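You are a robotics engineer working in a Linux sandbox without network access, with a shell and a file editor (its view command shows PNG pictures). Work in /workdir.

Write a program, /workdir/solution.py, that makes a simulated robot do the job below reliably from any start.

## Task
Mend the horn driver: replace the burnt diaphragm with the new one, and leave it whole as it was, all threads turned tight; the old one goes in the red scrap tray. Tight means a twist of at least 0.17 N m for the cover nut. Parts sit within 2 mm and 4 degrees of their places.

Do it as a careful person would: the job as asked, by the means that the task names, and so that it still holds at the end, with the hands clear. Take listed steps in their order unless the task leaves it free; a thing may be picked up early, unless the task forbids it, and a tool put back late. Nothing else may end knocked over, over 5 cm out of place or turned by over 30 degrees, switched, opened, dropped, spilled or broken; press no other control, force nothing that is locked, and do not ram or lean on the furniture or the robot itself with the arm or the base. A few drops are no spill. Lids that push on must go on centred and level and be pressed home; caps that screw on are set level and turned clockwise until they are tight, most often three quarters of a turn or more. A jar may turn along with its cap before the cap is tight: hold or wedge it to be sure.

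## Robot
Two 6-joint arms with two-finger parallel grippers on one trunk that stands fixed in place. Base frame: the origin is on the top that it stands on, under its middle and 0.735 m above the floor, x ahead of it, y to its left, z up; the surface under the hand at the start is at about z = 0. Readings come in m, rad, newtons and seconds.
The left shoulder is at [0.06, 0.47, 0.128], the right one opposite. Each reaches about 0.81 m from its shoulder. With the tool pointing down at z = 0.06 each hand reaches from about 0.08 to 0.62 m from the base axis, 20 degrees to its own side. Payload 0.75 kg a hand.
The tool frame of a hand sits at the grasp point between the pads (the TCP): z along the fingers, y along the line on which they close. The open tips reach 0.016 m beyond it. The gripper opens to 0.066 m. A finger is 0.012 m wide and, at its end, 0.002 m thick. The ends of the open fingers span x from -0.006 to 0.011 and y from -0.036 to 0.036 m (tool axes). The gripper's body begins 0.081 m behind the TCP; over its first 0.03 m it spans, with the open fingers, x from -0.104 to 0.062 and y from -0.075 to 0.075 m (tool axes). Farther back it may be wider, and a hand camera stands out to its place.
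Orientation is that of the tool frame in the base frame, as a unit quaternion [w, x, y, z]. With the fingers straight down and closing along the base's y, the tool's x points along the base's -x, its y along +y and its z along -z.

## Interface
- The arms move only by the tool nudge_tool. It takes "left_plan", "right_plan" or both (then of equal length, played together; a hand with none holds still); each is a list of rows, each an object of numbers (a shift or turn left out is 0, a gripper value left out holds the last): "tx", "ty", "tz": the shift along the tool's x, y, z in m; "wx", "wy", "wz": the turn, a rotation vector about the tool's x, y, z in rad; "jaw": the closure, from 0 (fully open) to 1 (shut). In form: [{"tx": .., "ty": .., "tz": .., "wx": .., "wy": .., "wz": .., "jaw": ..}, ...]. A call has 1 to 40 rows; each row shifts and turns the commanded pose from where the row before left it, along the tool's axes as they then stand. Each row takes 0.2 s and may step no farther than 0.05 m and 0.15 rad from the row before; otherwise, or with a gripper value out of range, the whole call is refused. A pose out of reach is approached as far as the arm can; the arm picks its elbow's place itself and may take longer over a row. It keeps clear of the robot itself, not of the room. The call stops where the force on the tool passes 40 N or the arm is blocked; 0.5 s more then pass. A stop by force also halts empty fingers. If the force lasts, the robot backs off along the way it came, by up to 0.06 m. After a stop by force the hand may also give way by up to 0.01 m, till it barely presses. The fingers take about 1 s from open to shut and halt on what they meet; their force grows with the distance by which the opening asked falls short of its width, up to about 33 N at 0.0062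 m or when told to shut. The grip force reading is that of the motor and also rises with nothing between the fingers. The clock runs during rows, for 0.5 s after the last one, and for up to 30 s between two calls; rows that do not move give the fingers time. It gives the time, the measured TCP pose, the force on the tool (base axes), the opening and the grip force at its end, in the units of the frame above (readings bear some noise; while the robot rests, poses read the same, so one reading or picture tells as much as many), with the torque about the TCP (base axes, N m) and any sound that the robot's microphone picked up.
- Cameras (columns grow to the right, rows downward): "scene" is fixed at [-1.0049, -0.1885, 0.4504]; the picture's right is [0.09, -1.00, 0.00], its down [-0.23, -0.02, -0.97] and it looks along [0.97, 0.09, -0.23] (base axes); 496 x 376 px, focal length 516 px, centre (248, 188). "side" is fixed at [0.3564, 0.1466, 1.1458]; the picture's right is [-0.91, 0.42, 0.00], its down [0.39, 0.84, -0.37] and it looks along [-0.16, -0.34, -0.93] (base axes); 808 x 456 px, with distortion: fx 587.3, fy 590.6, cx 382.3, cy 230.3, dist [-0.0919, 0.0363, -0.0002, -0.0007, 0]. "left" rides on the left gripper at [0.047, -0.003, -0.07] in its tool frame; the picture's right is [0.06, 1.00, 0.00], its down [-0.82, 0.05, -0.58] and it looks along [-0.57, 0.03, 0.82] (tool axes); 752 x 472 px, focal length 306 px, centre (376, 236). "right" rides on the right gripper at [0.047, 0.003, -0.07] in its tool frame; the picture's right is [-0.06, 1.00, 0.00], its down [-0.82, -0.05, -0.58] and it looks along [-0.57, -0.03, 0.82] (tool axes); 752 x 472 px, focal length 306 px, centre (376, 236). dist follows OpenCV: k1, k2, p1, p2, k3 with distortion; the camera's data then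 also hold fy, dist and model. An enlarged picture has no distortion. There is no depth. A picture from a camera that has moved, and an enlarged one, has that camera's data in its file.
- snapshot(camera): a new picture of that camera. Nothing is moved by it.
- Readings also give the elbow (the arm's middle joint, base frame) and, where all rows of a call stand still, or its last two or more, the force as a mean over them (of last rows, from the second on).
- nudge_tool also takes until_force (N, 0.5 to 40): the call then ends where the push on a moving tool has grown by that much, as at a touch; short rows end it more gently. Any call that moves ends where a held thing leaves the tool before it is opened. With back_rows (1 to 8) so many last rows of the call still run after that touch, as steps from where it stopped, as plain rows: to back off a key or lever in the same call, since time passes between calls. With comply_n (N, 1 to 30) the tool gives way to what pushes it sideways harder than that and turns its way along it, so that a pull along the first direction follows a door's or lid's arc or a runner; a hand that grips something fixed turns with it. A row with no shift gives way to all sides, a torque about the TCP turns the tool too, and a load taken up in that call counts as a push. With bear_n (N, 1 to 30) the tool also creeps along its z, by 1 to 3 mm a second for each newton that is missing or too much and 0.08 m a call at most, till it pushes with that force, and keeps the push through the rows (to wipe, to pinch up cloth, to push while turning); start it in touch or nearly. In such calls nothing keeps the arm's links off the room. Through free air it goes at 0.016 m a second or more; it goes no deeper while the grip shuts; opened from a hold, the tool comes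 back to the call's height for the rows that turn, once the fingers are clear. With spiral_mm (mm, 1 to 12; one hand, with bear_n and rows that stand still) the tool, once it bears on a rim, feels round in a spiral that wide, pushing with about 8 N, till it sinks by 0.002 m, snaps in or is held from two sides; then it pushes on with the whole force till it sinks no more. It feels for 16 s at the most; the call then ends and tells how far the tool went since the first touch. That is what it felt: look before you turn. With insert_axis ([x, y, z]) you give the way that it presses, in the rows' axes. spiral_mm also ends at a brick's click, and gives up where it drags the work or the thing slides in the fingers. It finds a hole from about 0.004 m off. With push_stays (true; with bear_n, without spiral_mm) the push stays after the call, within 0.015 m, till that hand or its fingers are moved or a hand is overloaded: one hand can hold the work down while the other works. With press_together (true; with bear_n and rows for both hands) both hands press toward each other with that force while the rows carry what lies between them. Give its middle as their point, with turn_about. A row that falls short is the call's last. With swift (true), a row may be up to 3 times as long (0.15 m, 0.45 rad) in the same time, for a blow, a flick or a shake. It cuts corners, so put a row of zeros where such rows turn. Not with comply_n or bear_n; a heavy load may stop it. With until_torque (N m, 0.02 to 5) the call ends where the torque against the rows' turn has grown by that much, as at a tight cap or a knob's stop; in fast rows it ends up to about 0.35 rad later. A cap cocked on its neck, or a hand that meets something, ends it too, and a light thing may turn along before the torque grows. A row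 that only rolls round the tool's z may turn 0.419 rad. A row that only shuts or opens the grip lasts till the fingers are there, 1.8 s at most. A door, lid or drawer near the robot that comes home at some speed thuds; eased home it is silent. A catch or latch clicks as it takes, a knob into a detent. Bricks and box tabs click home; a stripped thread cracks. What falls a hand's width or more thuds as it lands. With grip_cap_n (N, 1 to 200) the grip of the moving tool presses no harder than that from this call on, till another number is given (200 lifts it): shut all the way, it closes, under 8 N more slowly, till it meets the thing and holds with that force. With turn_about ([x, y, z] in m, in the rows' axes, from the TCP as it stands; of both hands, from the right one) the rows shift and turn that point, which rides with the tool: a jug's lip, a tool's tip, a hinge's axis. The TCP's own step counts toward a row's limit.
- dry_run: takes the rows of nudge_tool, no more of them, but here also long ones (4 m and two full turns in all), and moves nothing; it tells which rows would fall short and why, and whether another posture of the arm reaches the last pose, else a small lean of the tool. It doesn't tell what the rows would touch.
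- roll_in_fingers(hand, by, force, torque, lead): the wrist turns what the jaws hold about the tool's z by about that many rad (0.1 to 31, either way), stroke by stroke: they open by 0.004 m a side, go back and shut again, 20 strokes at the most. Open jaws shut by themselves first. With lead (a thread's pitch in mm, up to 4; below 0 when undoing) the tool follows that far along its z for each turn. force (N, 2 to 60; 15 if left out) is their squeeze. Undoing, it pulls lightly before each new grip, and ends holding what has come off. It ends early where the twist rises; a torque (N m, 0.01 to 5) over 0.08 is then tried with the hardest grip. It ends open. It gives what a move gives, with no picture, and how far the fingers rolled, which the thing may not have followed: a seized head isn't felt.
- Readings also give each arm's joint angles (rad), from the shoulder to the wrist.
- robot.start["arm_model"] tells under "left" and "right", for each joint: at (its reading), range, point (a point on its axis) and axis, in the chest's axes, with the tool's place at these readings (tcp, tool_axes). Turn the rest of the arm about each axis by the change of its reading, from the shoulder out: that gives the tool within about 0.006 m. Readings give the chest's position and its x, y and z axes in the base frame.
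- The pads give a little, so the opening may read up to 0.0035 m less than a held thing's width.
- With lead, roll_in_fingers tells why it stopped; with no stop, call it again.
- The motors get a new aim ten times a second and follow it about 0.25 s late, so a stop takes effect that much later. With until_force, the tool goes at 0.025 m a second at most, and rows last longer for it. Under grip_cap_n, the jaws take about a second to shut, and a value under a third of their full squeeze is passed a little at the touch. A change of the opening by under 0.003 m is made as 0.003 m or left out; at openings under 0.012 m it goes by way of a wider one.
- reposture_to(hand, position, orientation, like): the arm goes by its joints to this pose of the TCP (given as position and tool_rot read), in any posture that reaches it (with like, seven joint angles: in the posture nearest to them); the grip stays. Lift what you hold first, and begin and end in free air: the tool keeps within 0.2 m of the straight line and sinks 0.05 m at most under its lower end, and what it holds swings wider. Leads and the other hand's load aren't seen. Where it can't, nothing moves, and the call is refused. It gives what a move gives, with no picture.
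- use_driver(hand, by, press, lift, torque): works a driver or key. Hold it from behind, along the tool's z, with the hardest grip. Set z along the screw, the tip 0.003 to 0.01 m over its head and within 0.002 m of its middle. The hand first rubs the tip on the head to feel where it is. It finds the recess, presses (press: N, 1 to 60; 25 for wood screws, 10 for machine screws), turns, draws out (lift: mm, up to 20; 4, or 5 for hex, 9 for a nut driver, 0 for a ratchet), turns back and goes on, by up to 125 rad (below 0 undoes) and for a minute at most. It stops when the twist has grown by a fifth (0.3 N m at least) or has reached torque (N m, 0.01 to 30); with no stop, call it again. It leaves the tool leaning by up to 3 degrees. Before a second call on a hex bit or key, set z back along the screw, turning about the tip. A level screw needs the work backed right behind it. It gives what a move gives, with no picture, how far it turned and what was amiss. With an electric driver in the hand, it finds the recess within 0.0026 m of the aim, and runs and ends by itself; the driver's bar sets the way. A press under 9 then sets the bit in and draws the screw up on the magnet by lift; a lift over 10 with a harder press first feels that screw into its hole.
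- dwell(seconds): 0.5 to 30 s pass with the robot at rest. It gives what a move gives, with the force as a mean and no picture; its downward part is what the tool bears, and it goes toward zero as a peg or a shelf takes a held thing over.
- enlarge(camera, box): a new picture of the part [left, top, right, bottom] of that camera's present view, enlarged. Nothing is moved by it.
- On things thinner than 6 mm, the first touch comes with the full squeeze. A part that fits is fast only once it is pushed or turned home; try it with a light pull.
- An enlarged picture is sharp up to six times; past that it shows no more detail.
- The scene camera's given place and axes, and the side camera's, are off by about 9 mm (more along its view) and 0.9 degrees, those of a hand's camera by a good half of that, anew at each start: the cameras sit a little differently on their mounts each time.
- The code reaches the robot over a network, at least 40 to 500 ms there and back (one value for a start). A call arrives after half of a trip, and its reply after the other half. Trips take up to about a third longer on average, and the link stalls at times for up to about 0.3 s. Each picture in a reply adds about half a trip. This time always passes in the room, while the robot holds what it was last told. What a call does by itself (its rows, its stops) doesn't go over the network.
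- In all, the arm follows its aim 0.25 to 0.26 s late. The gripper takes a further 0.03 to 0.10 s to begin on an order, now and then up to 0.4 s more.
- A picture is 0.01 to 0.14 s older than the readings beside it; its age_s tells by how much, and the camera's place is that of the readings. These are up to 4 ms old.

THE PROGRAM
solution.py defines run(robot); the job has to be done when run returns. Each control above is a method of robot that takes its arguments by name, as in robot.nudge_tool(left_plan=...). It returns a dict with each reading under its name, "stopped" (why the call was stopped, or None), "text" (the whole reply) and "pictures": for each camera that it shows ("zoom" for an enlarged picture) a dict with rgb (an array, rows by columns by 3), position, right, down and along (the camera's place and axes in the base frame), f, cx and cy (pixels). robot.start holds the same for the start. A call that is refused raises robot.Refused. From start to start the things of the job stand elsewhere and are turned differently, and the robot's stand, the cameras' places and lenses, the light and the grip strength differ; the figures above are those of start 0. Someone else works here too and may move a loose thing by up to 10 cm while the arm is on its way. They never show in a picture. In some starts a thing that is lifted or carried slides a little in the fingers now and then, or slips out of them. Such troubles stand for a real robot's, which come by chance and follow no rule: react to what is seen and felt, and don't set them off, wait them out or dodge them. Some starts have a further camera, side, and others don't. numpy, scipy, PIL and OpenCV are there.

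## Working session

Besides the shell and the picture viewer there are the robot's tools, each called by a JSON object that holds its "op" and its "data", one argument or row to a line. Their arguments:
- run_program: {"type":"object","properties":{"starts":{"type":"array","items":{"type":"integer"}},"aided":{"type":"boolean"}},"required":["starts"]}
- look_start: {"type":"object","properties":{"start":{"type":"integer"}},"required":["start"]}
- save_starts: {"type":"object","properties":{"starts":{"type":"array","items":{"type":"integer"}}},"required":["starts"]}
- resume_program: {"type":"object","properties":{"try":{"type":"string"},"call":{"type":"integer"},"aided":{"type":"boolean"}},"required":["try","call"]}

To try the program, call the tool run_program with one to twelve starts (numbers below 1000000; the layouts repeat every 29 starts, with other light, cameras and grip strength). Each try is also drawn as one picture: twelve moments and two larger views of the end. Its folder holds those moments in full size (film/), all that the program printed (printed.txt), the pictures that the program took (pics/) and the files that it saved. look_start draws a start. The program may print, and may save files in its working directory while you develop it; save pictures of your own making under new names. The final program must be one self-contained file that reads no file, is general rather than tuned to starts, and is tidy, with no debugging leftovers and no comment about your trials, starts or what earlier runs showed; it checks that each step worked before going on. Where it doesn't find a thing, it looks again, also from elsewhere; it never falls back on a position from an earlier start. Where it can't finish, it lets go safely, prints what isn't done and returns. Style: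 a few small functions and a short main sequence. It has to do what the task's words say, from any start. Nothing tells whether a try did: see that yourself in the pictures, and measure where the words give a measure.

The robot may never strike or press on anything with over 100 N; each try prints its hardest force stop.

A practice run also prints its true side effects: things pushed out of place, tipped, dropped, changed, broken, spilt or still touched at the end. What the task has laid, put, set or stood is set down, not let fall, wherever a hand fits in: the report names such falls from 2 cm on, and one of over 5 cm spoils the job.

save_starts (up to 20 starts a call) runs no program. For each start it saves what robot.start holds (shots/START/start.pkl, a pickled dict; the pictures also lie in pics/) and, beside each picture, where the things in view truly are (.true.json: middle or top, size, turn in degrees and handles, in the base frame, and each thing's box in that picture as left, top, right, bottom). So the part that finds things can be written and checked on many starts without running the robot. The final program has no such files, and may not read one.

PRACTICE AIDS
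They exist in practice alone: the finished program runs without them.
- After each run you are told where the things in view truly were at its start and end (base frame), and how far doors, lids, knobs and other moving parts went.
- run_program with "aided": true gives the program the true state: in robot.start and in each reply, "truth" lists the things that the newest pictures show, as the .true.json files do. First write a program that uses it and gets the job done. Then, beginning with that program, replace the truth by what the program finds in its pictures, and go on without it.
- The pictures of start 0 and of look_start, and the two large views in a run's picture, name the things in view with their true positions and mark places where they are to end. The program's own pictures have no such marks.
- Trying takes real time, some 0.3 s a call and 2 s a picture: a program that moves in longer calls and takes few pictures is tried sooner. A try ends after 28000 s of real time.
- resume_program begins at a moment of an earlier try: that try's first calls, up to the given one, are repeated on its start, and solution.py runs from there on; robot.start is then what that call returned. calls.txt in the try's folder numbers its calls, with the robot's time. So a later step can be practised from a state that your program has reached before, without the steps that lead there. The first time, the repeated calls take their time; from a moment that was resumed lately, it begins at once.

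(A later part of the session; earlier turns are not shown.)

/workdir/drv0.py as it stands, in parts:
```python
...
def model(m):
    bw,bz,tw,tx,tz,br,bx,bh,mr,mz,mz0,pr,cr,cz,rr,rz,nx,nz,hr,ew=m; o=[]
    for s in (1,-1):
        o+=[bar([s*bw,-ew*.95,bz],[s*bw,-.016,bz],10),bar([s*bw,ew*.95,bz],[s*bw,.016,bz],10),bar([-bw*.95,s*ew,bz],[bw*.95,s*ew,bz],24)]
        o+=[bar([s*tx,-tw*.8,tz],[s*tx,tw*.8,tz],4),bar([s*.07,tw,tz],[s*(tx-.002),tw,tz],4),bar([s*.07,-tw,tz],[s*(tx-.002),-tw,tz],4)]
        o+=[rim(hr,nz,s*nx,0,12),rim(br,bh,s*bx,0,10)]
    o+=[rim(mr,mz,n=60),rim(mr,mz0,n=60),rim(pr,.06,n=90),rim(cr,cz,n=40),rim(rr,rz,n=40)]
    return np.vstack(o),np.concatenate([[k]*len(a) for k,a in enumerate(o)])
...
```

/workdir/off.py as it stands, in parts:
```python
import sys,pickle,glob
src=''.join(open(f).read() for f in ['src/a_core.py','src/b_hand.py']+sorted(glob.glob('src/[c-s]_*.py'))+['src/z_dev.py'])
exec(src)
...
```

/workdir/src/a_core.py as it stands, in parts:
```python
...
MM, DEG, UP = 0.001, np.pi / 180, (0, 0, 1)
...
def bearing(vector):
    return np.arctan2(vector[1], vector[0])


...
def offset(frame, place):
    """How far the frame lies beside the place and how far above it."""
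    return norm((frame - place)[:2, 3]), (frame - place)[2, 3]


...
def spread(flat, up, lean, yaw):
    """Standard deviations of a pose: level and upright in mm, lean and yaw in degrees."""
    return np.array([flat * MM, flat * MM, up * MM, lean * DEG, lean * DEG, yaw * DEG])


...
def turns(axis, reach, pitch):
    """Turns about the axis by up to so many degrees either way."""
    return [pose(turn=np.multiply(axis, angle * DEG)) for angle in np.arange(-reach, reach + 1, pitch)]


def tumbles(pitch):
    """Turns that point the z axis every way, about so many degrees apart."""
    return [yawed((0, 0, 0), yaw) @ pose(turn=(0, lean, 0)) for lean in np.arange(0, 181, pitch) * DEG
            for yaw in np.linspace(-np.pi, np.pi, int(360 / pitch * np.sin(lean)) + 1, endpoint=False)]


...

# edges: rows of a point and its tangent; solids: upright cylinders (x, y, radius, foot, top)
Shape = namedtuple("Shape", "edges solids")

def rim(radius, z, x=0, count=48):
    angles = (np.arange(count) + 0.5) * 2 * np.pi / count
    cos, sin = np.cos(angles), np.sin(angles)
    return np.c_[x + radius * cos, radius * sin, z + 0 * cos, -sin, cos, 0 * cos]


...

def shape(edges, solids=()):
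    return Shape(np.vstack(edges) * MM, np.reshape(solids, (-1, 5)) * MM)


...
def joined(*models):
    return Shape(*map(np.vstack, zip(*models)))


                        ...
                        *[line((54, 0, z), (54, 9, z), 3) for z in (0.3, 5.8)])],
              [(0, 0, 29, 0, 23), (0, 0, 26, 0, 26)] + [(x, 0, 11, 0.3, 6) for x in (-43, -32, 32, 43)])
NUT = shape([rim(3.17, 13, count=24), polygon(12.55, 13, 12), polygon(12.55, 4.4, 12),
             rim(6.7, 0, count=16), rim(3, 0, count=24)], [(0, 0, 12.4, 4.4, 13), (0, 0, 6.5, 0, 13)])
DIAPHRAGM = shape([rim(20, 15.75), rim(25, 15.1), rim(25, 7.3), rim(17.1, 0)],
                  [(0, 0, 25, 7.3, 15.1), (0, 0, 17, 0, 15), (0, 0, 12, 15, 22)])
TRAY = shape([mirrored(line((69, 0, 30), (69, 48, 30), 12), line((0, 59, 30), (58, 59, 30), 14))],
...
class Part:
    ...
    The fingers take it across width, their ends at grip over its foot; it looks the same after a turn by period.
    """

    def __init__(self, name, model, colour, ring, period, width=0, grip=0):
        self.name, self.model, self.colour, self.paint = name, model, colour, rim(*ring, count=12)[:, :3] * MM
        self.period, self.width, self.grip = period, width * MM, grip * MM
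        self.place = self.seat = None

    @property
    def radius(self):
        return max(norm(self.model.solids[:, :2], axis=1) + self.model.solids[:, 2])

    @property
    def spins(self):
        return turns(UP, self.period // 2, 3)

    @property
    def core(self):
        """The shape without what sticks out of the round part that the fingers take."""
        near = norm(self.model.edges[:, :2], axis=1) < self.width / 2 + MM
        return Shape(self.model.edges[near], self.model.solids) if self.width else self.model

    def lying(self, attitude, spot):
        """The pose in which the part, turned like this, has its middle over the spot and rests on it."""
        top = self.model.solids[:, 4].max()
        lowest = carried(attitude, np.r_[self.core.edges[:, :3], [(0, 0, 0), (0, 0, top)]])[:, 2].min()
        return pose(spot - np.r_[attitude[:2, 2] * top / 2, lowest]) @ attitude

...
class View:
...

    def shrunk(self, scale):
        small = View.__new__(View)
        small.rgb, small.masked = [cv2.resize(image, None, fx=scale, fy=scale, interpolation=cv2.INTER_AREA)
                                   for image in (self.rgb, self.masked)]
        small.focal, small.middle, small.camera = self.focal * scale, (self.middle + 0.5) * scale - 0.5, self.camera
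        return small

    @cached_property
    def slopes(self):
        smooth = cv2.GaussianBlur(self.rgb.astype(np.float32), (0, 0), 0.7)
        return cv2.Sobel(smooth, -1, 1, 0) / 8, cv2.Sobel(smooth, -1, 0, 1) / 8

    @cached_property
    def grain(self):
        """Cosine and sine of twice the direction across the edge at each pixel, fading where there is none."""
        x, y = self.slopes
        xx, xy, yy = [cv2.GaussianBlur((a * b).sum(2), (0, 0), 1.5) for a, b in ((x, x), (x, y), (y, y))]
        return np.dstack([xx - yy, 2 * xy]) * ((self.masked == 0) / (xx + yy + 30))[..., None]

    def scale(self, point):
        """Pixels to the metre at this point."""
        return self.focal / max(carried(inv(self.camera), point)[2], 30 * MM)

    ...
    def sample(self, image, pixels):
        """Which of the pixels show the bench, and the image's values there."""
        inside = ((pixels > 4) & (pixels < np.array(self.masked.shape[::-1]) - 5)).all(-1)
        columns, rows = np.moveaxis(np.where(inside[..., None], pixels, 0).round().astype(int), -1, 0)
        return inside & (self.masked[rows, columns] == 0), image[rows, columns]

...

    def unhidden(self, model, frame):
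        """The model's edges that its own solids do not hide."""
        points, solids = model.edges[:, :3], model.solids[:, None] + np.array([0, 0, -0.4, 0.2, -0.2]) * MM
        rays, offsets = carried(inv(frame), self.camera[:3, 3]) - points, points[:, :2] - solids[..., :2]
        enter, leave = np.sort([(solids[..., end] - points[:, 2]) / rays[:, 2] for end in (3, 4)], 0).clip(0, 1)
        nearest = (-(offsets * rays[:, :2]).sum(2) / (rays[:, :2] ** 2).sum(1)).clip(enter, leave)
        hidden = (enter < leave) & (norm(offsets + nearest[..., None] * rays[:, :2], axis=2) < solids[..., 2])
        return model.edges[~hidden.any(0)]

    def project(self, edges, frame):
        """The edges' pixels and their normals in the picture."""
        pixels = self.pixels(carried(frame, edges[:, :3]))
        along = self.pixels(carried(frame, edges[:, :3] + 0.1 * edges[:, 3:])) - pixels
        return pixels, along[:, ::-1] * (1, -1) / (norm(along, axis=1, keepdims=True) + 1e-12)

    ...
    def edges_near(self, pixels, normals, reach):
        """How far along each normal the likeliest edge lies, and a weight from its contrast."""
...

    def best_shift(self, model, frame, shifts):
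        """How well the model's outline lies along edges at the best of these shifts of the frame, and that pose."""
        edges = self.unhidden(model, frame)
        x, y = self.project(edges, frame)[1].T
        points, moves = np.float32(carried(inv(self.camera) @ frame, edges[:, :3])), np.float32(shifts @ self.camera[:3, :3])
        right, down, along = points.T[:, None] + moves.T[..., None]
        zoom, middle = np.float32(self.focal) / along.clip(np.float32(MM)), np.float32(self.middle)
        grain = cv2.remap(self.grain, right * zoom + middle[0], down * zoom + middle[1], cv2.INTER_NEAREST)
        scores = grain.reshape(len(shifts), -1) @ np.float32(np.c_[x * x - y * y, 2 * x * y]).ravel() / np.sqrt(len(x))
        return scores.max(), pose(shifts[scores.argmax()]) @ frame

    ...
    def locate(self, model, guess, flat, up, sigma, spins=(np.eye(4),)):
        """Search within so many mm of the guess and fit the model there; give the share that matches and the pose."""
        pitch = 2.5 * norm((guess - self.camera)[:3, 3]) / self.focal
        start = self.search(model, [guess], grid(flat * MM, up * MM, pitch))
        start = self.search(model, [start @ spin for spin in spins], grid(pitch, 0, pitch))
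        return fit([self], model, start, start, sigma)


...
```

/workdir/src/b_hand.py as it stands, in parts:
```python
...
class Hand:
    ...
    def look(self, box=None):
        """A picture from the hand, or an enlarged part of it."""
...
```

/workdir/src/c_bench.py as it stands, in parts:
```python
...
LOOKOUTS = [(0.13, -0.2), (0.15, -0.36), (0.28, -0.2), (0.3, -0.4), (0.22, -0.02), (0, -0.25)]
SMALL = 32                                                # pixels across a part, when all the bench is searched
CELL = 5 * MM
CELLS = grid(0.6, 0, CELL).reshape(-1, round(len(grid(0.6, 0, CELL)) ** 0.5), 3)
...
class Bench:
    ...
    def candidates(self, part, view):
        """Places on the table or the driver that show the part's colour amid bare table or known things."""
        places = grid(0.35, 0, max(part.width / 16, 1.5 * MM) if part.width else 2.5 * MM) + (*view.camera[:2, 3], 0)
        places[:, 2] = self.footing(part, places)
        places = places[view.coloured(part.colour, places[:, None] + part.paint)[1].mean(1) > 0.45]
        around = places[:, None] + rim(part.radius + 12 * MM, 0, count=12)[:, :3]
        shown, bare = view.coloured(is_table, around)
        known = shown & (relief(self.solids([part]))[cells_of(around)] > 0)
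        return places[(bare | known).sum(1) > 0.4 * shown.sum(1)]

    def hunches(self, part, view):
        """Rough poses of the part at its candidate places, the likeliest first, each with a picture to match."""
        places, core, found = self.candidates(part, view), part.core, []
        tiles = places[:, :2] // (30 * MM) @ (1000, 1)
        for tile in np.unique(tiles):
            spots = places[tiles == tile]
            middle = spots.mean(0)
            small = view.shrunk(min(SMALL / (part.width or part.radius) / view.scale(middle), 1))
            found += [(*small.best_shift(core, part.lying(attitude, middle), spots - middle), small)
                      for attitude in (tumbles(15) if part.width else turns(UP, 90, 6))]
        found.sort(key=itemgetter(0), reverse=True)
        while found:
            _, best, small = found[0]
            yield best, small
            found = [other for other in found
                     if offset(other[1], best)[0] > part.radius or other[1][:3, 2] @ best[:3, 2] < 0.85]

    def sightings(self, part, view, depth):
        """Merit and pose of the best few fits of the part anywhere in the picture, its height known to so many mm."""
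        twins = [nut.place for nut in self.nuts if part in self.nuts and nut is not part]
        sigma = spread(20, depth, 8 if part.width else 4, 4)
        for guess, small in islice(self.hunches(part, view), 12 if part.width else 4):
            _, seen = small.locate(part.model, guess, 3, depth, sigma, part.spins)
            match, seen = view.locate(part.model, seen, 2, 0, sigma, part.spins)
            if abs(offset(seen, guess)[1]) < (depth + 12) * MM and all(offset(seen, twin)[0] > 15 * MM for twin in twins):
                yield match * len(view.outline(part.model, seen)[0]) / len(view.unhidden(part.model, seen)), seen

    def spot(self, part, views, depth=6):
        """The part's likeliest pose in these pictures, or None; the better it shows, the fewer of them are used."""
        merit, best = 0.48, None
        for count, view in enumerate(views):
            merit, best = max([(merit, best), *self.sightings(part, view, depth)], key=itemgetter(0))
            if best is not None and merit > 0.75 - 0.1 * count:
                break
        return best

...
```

View /workdir/v/a.png

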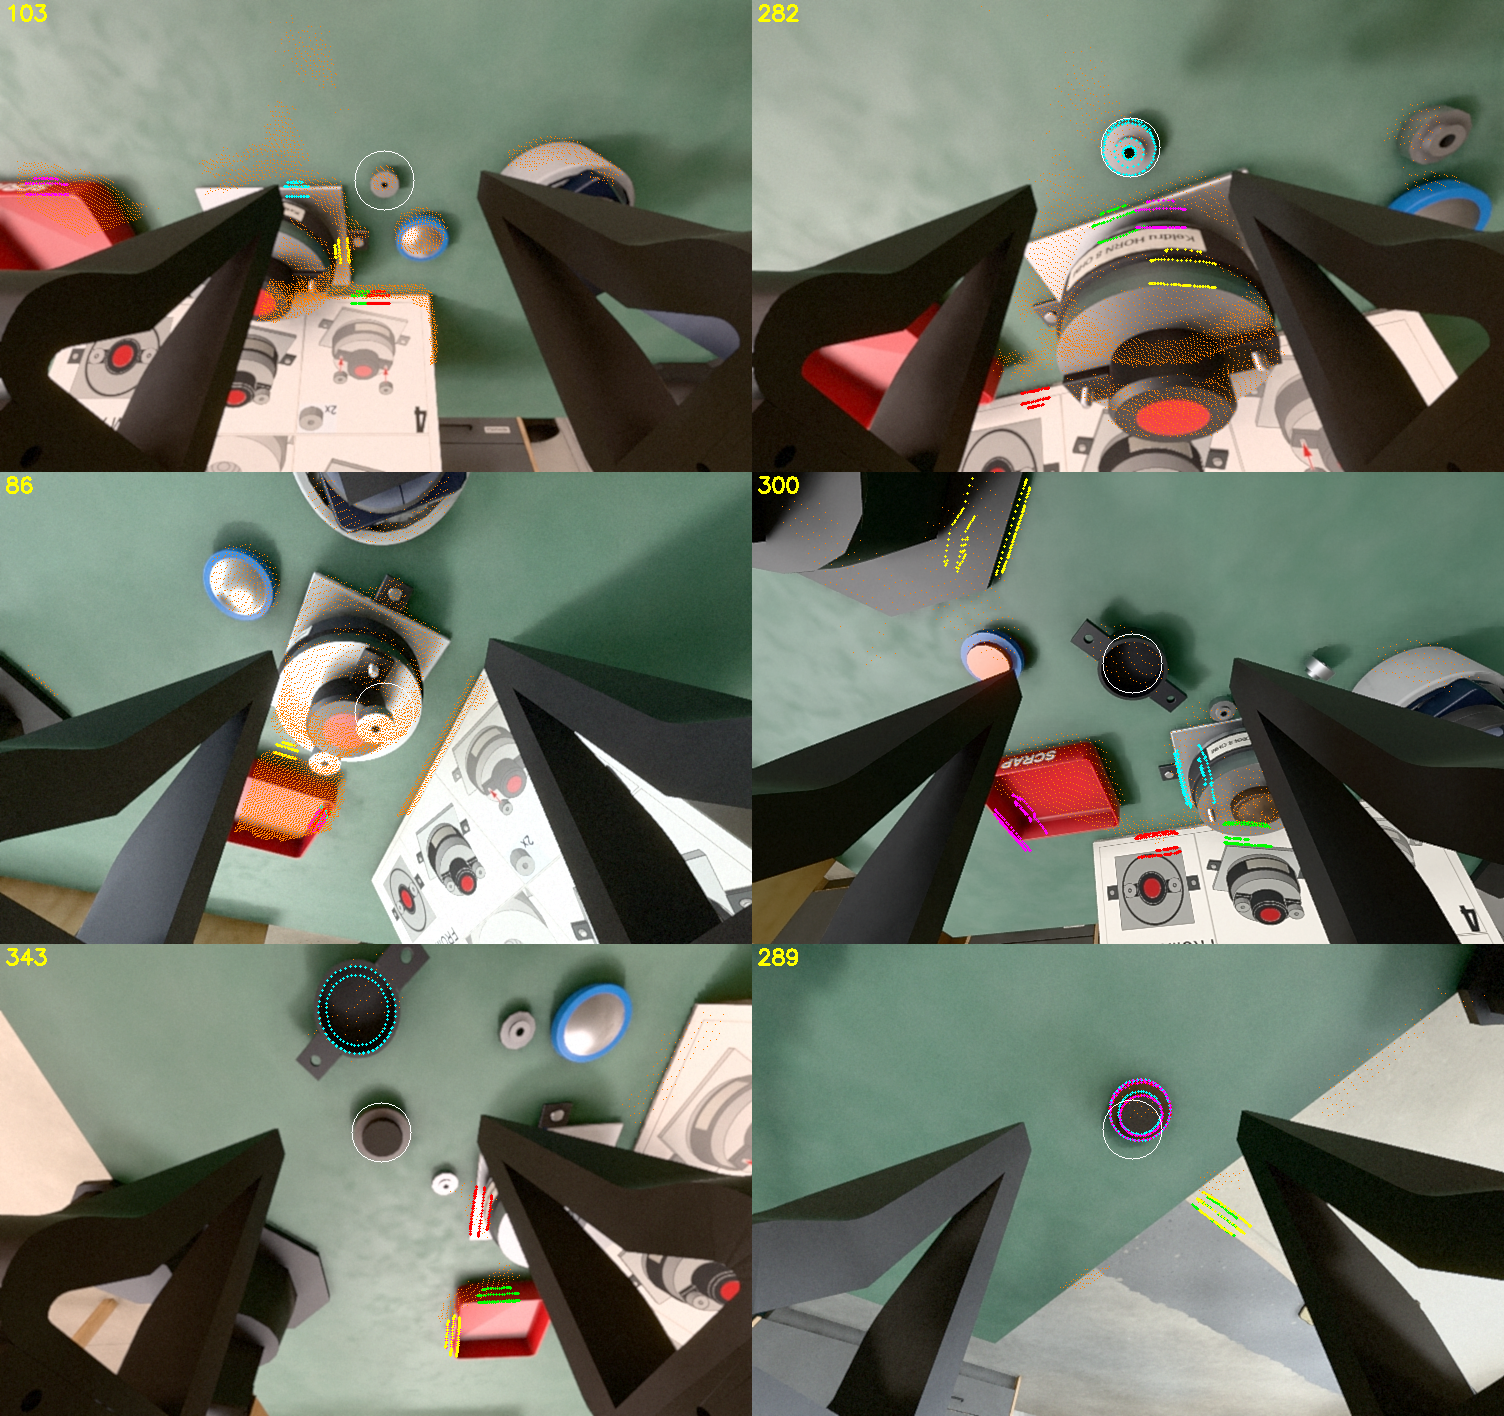

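```bash
cd /workdir && cat > ed.py <<'E'
class Ed:
    def __init__(s,f): s.f=f; s.s=open(f).read()
    def sub(s,a,b):
        assert a in s.s,a; s.s=s.s.replace(a,b); s.w()
    def between(s,a,b,new):
        i=s.s.index(a); j=s.s.index(b,i) if b else len(s.s); s.s=s.s[:i]+new+s.s[j:]; s.w()
    def w(s): open(s.f,'w').write(s.s)
A,B,C,D,Z=[Ed('/workdir/src/'+n) for n in ('a_core.py','b_hand.py','c_bench.py','d_job.py','z_dev.py')]
E
python3 - <<'E'
from ed import *
A.sub('''# edges: rows of a point and its tangent; solids: upright cylinders (x, y, radius, foot, top)
Shape = namedtuple("Shape", "edges solids")''','''# edges: rows of a point and its tangent; solids: upright cylinders (x, y, radius, foot, top);
# barrel: whether the first of these is truly round, so that its flanks show as edges
Shape = namedtuple("Shape", "edges solids barrel", defaults=[False])''')
A.sub('''def shape(edges, solids=()):
    return Shape(np.vstack(edges) * MM, np.reshape(solids, (-1, 5)) * MM)
''','''def shape(edges, solids=(), barrel=False):
    return Shape(np.vstack(edges) * MM, np.reshape(solids, (-1, 5)) * MM, barrel)


def flanks(solid, eye):
    """The edges along a cylinder about the z axis as seen from this point, the more the longer they look."""
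    _, _, radius, foot, top = solid
    aside = norm(eye[:2])
    angles = bearing(eye) + np.arccos(radius / max(aside, radius)) * np.array([1, -1])
    heights = np.linspace(foot, top, 2 + int(20 * max(aside - radius, 0) / norm(eye) * (top - foot) / radius))[1:-1]
    return np.reshape([(radius * np.cos(angle), radius * np.sin(angle), z, 0, 0, MM)
                       for angle in angles for z in heights], (-1, 6))
''')
A.sub('return Shape(*map(np.vstack, zip(*models)))','return Shape(np.vstack([model.edges for model in models]), np.vstack([model.solids for model in models]))')
A.sub('for x in (-43, -32, 32, 43)])','for x in (-43, -32, 32, 43)], True)')
A.sub('(0, 0, 6.5, 0, 13)])','(0, 0, 6.5, 0, 13)], True)')
A.sub('(0, 0, 12, 15, 22)])','(0, 0, 12, 15, 22)], True)')
A.between('    def unhidden','    def project','''    def unhidden(self, model, frame):
        """The model's edges that its solids do not hide."""
        eye = (self.camera - frame)[:3, 3] @ frame[:3, :3]
        edges = np.r_[model.edges, flanks(model.solids[0], eye)] if model.barrel else model.edges
        solids = model.solids[:, None] + np.array([0, 0, -0.4, 0.2, -0.2]) * MM
        rays, offsets = eye - edges[:, :3], edges[:, :2] - solids[..., :2]
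        enter, leave = np.sort([(solids[..., end] - edges[:, 2]) / rays[:, 2] for end in (3, 4)], 0).clip(0, 1)
        nearest = (-(offsets * rays[:, :2]).sum(2) / (rays[:, :2] ** 2).sum(1)).clip(enter, leave)
        hidden = (enter < leave) & (norm(offsets + nearest[..., None] * rays[:, :2], axis=2) < solids[..., 2])
        return edges[~hidden.any(0)]

''')
A.sub('''        scores = grain.reshape(len(shifts), -1) @ np.float32(np.c_[x * x - y * y, 2 * x * y]).ravel() / np.sqrt(len(x))
''','''        pattern = np.float32(np.c_[x * x - y * y, 2 * x * y])
        pattern -= pattern.mean(0)                        # so that a mere straight edge scores nothing
        scores = grain.reshape(len(shifts), -1) @ pattern.ravel() / norm(pattern)
''')
A.sub('''    def best_shift(self''','''    def merit(self, model, frame):
        """The share of the model's whole outline that lies on edges, in the direction where it is least."""
        pixels, normals = self.project(self.unhidden(model, frame), frame)
        distances, weights = self.edges_near(pixels, normals, 1)
        matched = self.sample(self.masked, pixels)[0] & (abs(distances) < 0.8) & (weights > 0)
        counts = (normals @ rim(1, 0, count=12)[:, :2].T) ** 2
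        return (matched @ counts / counts.sum(0)).min()

    def best_shift(self''')
A.sub('''    @property
    def core(self):''','''    @cached_property
    def core(self):''')
A.sub('return Shape(self.model.edges[near], self.model.solids) if self.width else self.model','return self.model._replace(edges=self.model.edges[near][::2]) if self.width else self.model')
C.between('    def hunches','    def spot','''    def hunches(self, part, view):
        """Rough poses of the part at its candidate places, the likeliest first, each with a small picture."""
        places = self.candidates(part, view)
        keys = places[:, :2] // (30 * MM) @ (1000, 1)
        tiles = [places[keys == key] for key in np.unique(keys)]

        def trials(spots, pitch, pixels):
            middle = spots.mean(0)
            small = view.shrunk(min(pixels / (part.width or part.radius) / view.scale(middle), 1))
            return [(*small.best_shift(part.core, part.lying(attitude, middle), spots - middle), small)
                    for attitude in (tumbles(pitch) if part.width else turns(UP, 90, pitch / 3))]

        tiles.sort(key=lambda spots: -max(trial[0] for trial in trials(spots[::2], 45, 20)))
        found = sorted(chain(*[trials(spots, 15, 32) for spots in tiles[:8]]), key=itemgetter(0), reverse=True)
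        while found:
            _, best, small = found[0]
            yield best, small
            found = [other for other in found
                     if offset(other[1], best)[0] > part.radius or other[1][:3, 2] @ best[:3, 2] < 0.85]

    def sightings(self, part, view, depth):
        """Merit and pose of the best few fits of the part anywhere in the picture, its height known to so many mm."""
        twins = [nut.place for nut in self.nuts if part in self.nuts and nut is not part]
        sigma = spread(20, depth, 8 if part.width else 4, 4)
        for guess, small in islice(self.hunches(part, view), 12 if part.width else 4):
            _, seen = small.locate(part.model, guess, 3, depth, sigma, part.spins)
            _, seen = view.locate(part.model, seen, 2, 0, sigma, part.spins)
            if abs(offset(seen, guess)[1]) < (depth + 12) * MM and all(offset(seen, twin)[0] > 15 * MM for twin in twins):
                yield view.merit(part.model, seen), seen

''')
C.sub('SMALL = 32                                                # pixels across a part, when all the bench is searched\n','')
C.sub('''        around = places[:, None] + rim(''','''        sighted = Shape(np.c_[places + (0, 0, part.paint[0, 2]), places], self.solids([part]))
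        places = view.unhidden(sighted, np.eye(4))[:, 3:]
        around = places[:, None] + rim(''')
E
export OMP_NUM_THREADS=1 OPENBLAS_NUM_THREADS=1; (timeout 560 python3 /tmp/gs.py nut 1 > /tmp/o1.txt 2>&1 &) ; timeout 280 python3 /tmp/gs.py cover 1; timeout 280 python3 /tmp/gs.py dia 1; cat /tmp/o1.txt
```

```text
11 314 tilt 180 z 0.0 dist 154 good 0 wrong 0.71 tilt 179 off 55 9.2 s
16 229 tilt 90 z -0.011 dist 249 good 0 wrong 0.31 tilt 170 off 161 8.4 s
16 232 tilt 90 z -0.011 dist 249 good 0 wrong 0.28 tilt 133 off 131 10.4 s
16 238 tilt 90 z -0.011 dist 118 good 0.15 wrong 0.13 tilt 77 off 252 8.6 s
17 370 tilt 180 z 0.0 dist 270 good 0 wrong 0.44 tilt 160 off 8 9.3 s
11 343 tilt 180 z 0.0 dist 274 good 0 wrong 0.6 tilt 167 off 98 5.4 s
11 428 tilt 0 z 0.0 dist 274 good 0 wrong 0 tilt 0 off 162 0.2 s
14 421 tilt 180 z 0.0 dist 264 good 0.64 wrong 0.64 tilt 1 off 8 5.3 s
16 356 tilt 180 z 0.0 dist 146 good 0.65 wrong 0.66 tilt 1 off 5 1.7 s
17 417 tilt 0 z 0.06 dist 212 good 0.37 wrong 0.42 tilt 67 off 14 7.5 s
17 474 tilt 180 z 0.0 dist 252 good 0 wrong 0.86 tilt 178 off 23 6.6 s
17 477 tilt 180 z 0.0 dist 146 good 0.4 wrong 0.43 tilt 11 off 15 6.2 s
17 507 tilt 180 z 0.0 dist 266 good 0.7 wrong 0.65 tilt 26 off 5 2.4 s
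19 282 tilt 0 z 0.06 dist 215 good 0.51 wrong 0.5 tilt 33 off 10 5.2 s
21 407 tilt 180 z 0.0 dist 276 good 0.75 wrong 0.73 tilt 16 off 8 1.8 s
11 103 tilt 0 z 0.0 dist 276 good 0 wrong 0.77 tilt 27 off 16 14.8 s
11 151 tilt 0 z 0.0 dist 277 good 0 wrong 0.81 tilt 26 off 13 12.4 s
11 187 tilt 180 z 0.0 dist 277 good 0.59 wrong 0.62 tilt 25 off 13 13.6 s
<string>:336: RuntimeWarning: invalid value encountered in divide
11 278 tilt 180 z 0.0 dist 274 good 0 wrong 0.74 tilt 24 off 8 14.0 s
12 112 tilt 90 z -0.005 dist 267 good 0 wrong 0.58 tilt 91 off 134 11.0 s
12 115 tilt 90 z -0.005 dist 265 good 0 wrong 0.32 tilt 34 off 140 9.6 s
12 120 tilt 90 z -0.005 dist 133 good 0.26 wrong 0.57 tilt 152 off 113 11.1 s
13 108 tilt 0 z 0.0 dist 267 good 0 wrong 0.72 tilt 31 off 9 12.6 s
13 217 tilt 180 z 0.0 dist 270 good 0 wrong 0.67 tilt 26 off 11 10.9 s
13 220 tilt 180 z 0.0 dist 264 good 0.58 wrong 0.67 tilt 27 off 11 12.7 s
14 111 tilt 0 z 0.0 dist 267 good 0 wrong 0.9 tilt 25 off 16 14.7 s
14 140 tilt 90 z -0.005 dist 266 good 0.39 wrong 0.5 tilt 80 off 183 11.3 s
14 142 tilt 90 z -0.005 dist 263 good 0 wrong 0.42 tilt 14 off 161 12.2 s
14 145 tilt 90 z -0.005 dist 133 good 0.59 wrong 0.58 tilt 120 off 100 8.4 s
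15 101 tilt 0 z 0.086 dist 193 good 0.46 wrong 0.59 tilt 76 off 7 13.4 s
15 145 tilt 90 z -0.005 dist 260 good 0 wrong 0.62 tilt 64 off 126 11.5 s
16 115 tilt 180 z 0.0 dist 143 good 0 wrong 0.8 tilt 180 off 48 11.9 s
17 98 tilt 0 z 0.0 dist 267 good 0 wrong 0.77 tilt 27 off 17 13.9 s<string>:336: RuntimeWarning: invalid value encountered in divide
<string>:336: RuntimeWarning: invalid value encountered in divide
```

```bash
cd /workdir && ls && wc -l src/*.py old/src3/*.py && cat mk.sh ed.py
```

```text
V.pkl
V2.pkl
ba.py
body.py
devlib.py
drv.pkl
drv0.py
ed.py
fing.pkl
fing0.py
fing1.py
fit0.py
jl.py
lag.py
mk.sh
mont.py
off.py
old
pics
runs
shots
solution.py
src
start0
v
   424 src/a_core.py
   161 src/b_hand.py
   265 src/c_bench.py
   325 src/d_job.py
    56 src/t10.py
     7 src/t7.py
    12 src/t8.py
     9 src/t9.py
    80 src/z_dev.py
   365 old/src3/a_core.py
   161 old/src3/b_hand.py
   250 old/src3/c_bench.py
   334 old/src3/d_job.py
     7 old/src3/t7.py
    12 old/src3/t8.py
     9 old/src3/t9.py
    80 old/src3/z_dev.py
  2557 total
#!/bin/bash
cd /workdir/src; cat a_core.py b_hand.py $(ls [c-y]_*.py 2>/dev/null) z_dev.py $1 > ../solution.py; python3 -c "import ast;ast.parse(open('../solution.py').read())"
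class Ed:
    def __init__(s,f): s.f=f; s.s=open(f).read()
    def sub(s,a,b):
        assert a in s.s,a; s.s=s.s.replace(a,b); s.w()
    def between(s,a,b,new):
        i=s.s.index(a); j=s.s.index(b,i) if b else len(s.s); s.s=s.s[:i]+new+s.s[j:]; s.w()
    def w(s): open(s.f,'w').write(s.s)
A,B,C,D,Z=[Ed('/workdir/src/'+n) for n in ('a_core.py','b_hand.py','c_bench.py','d_job.py','z_dev.py')]
```

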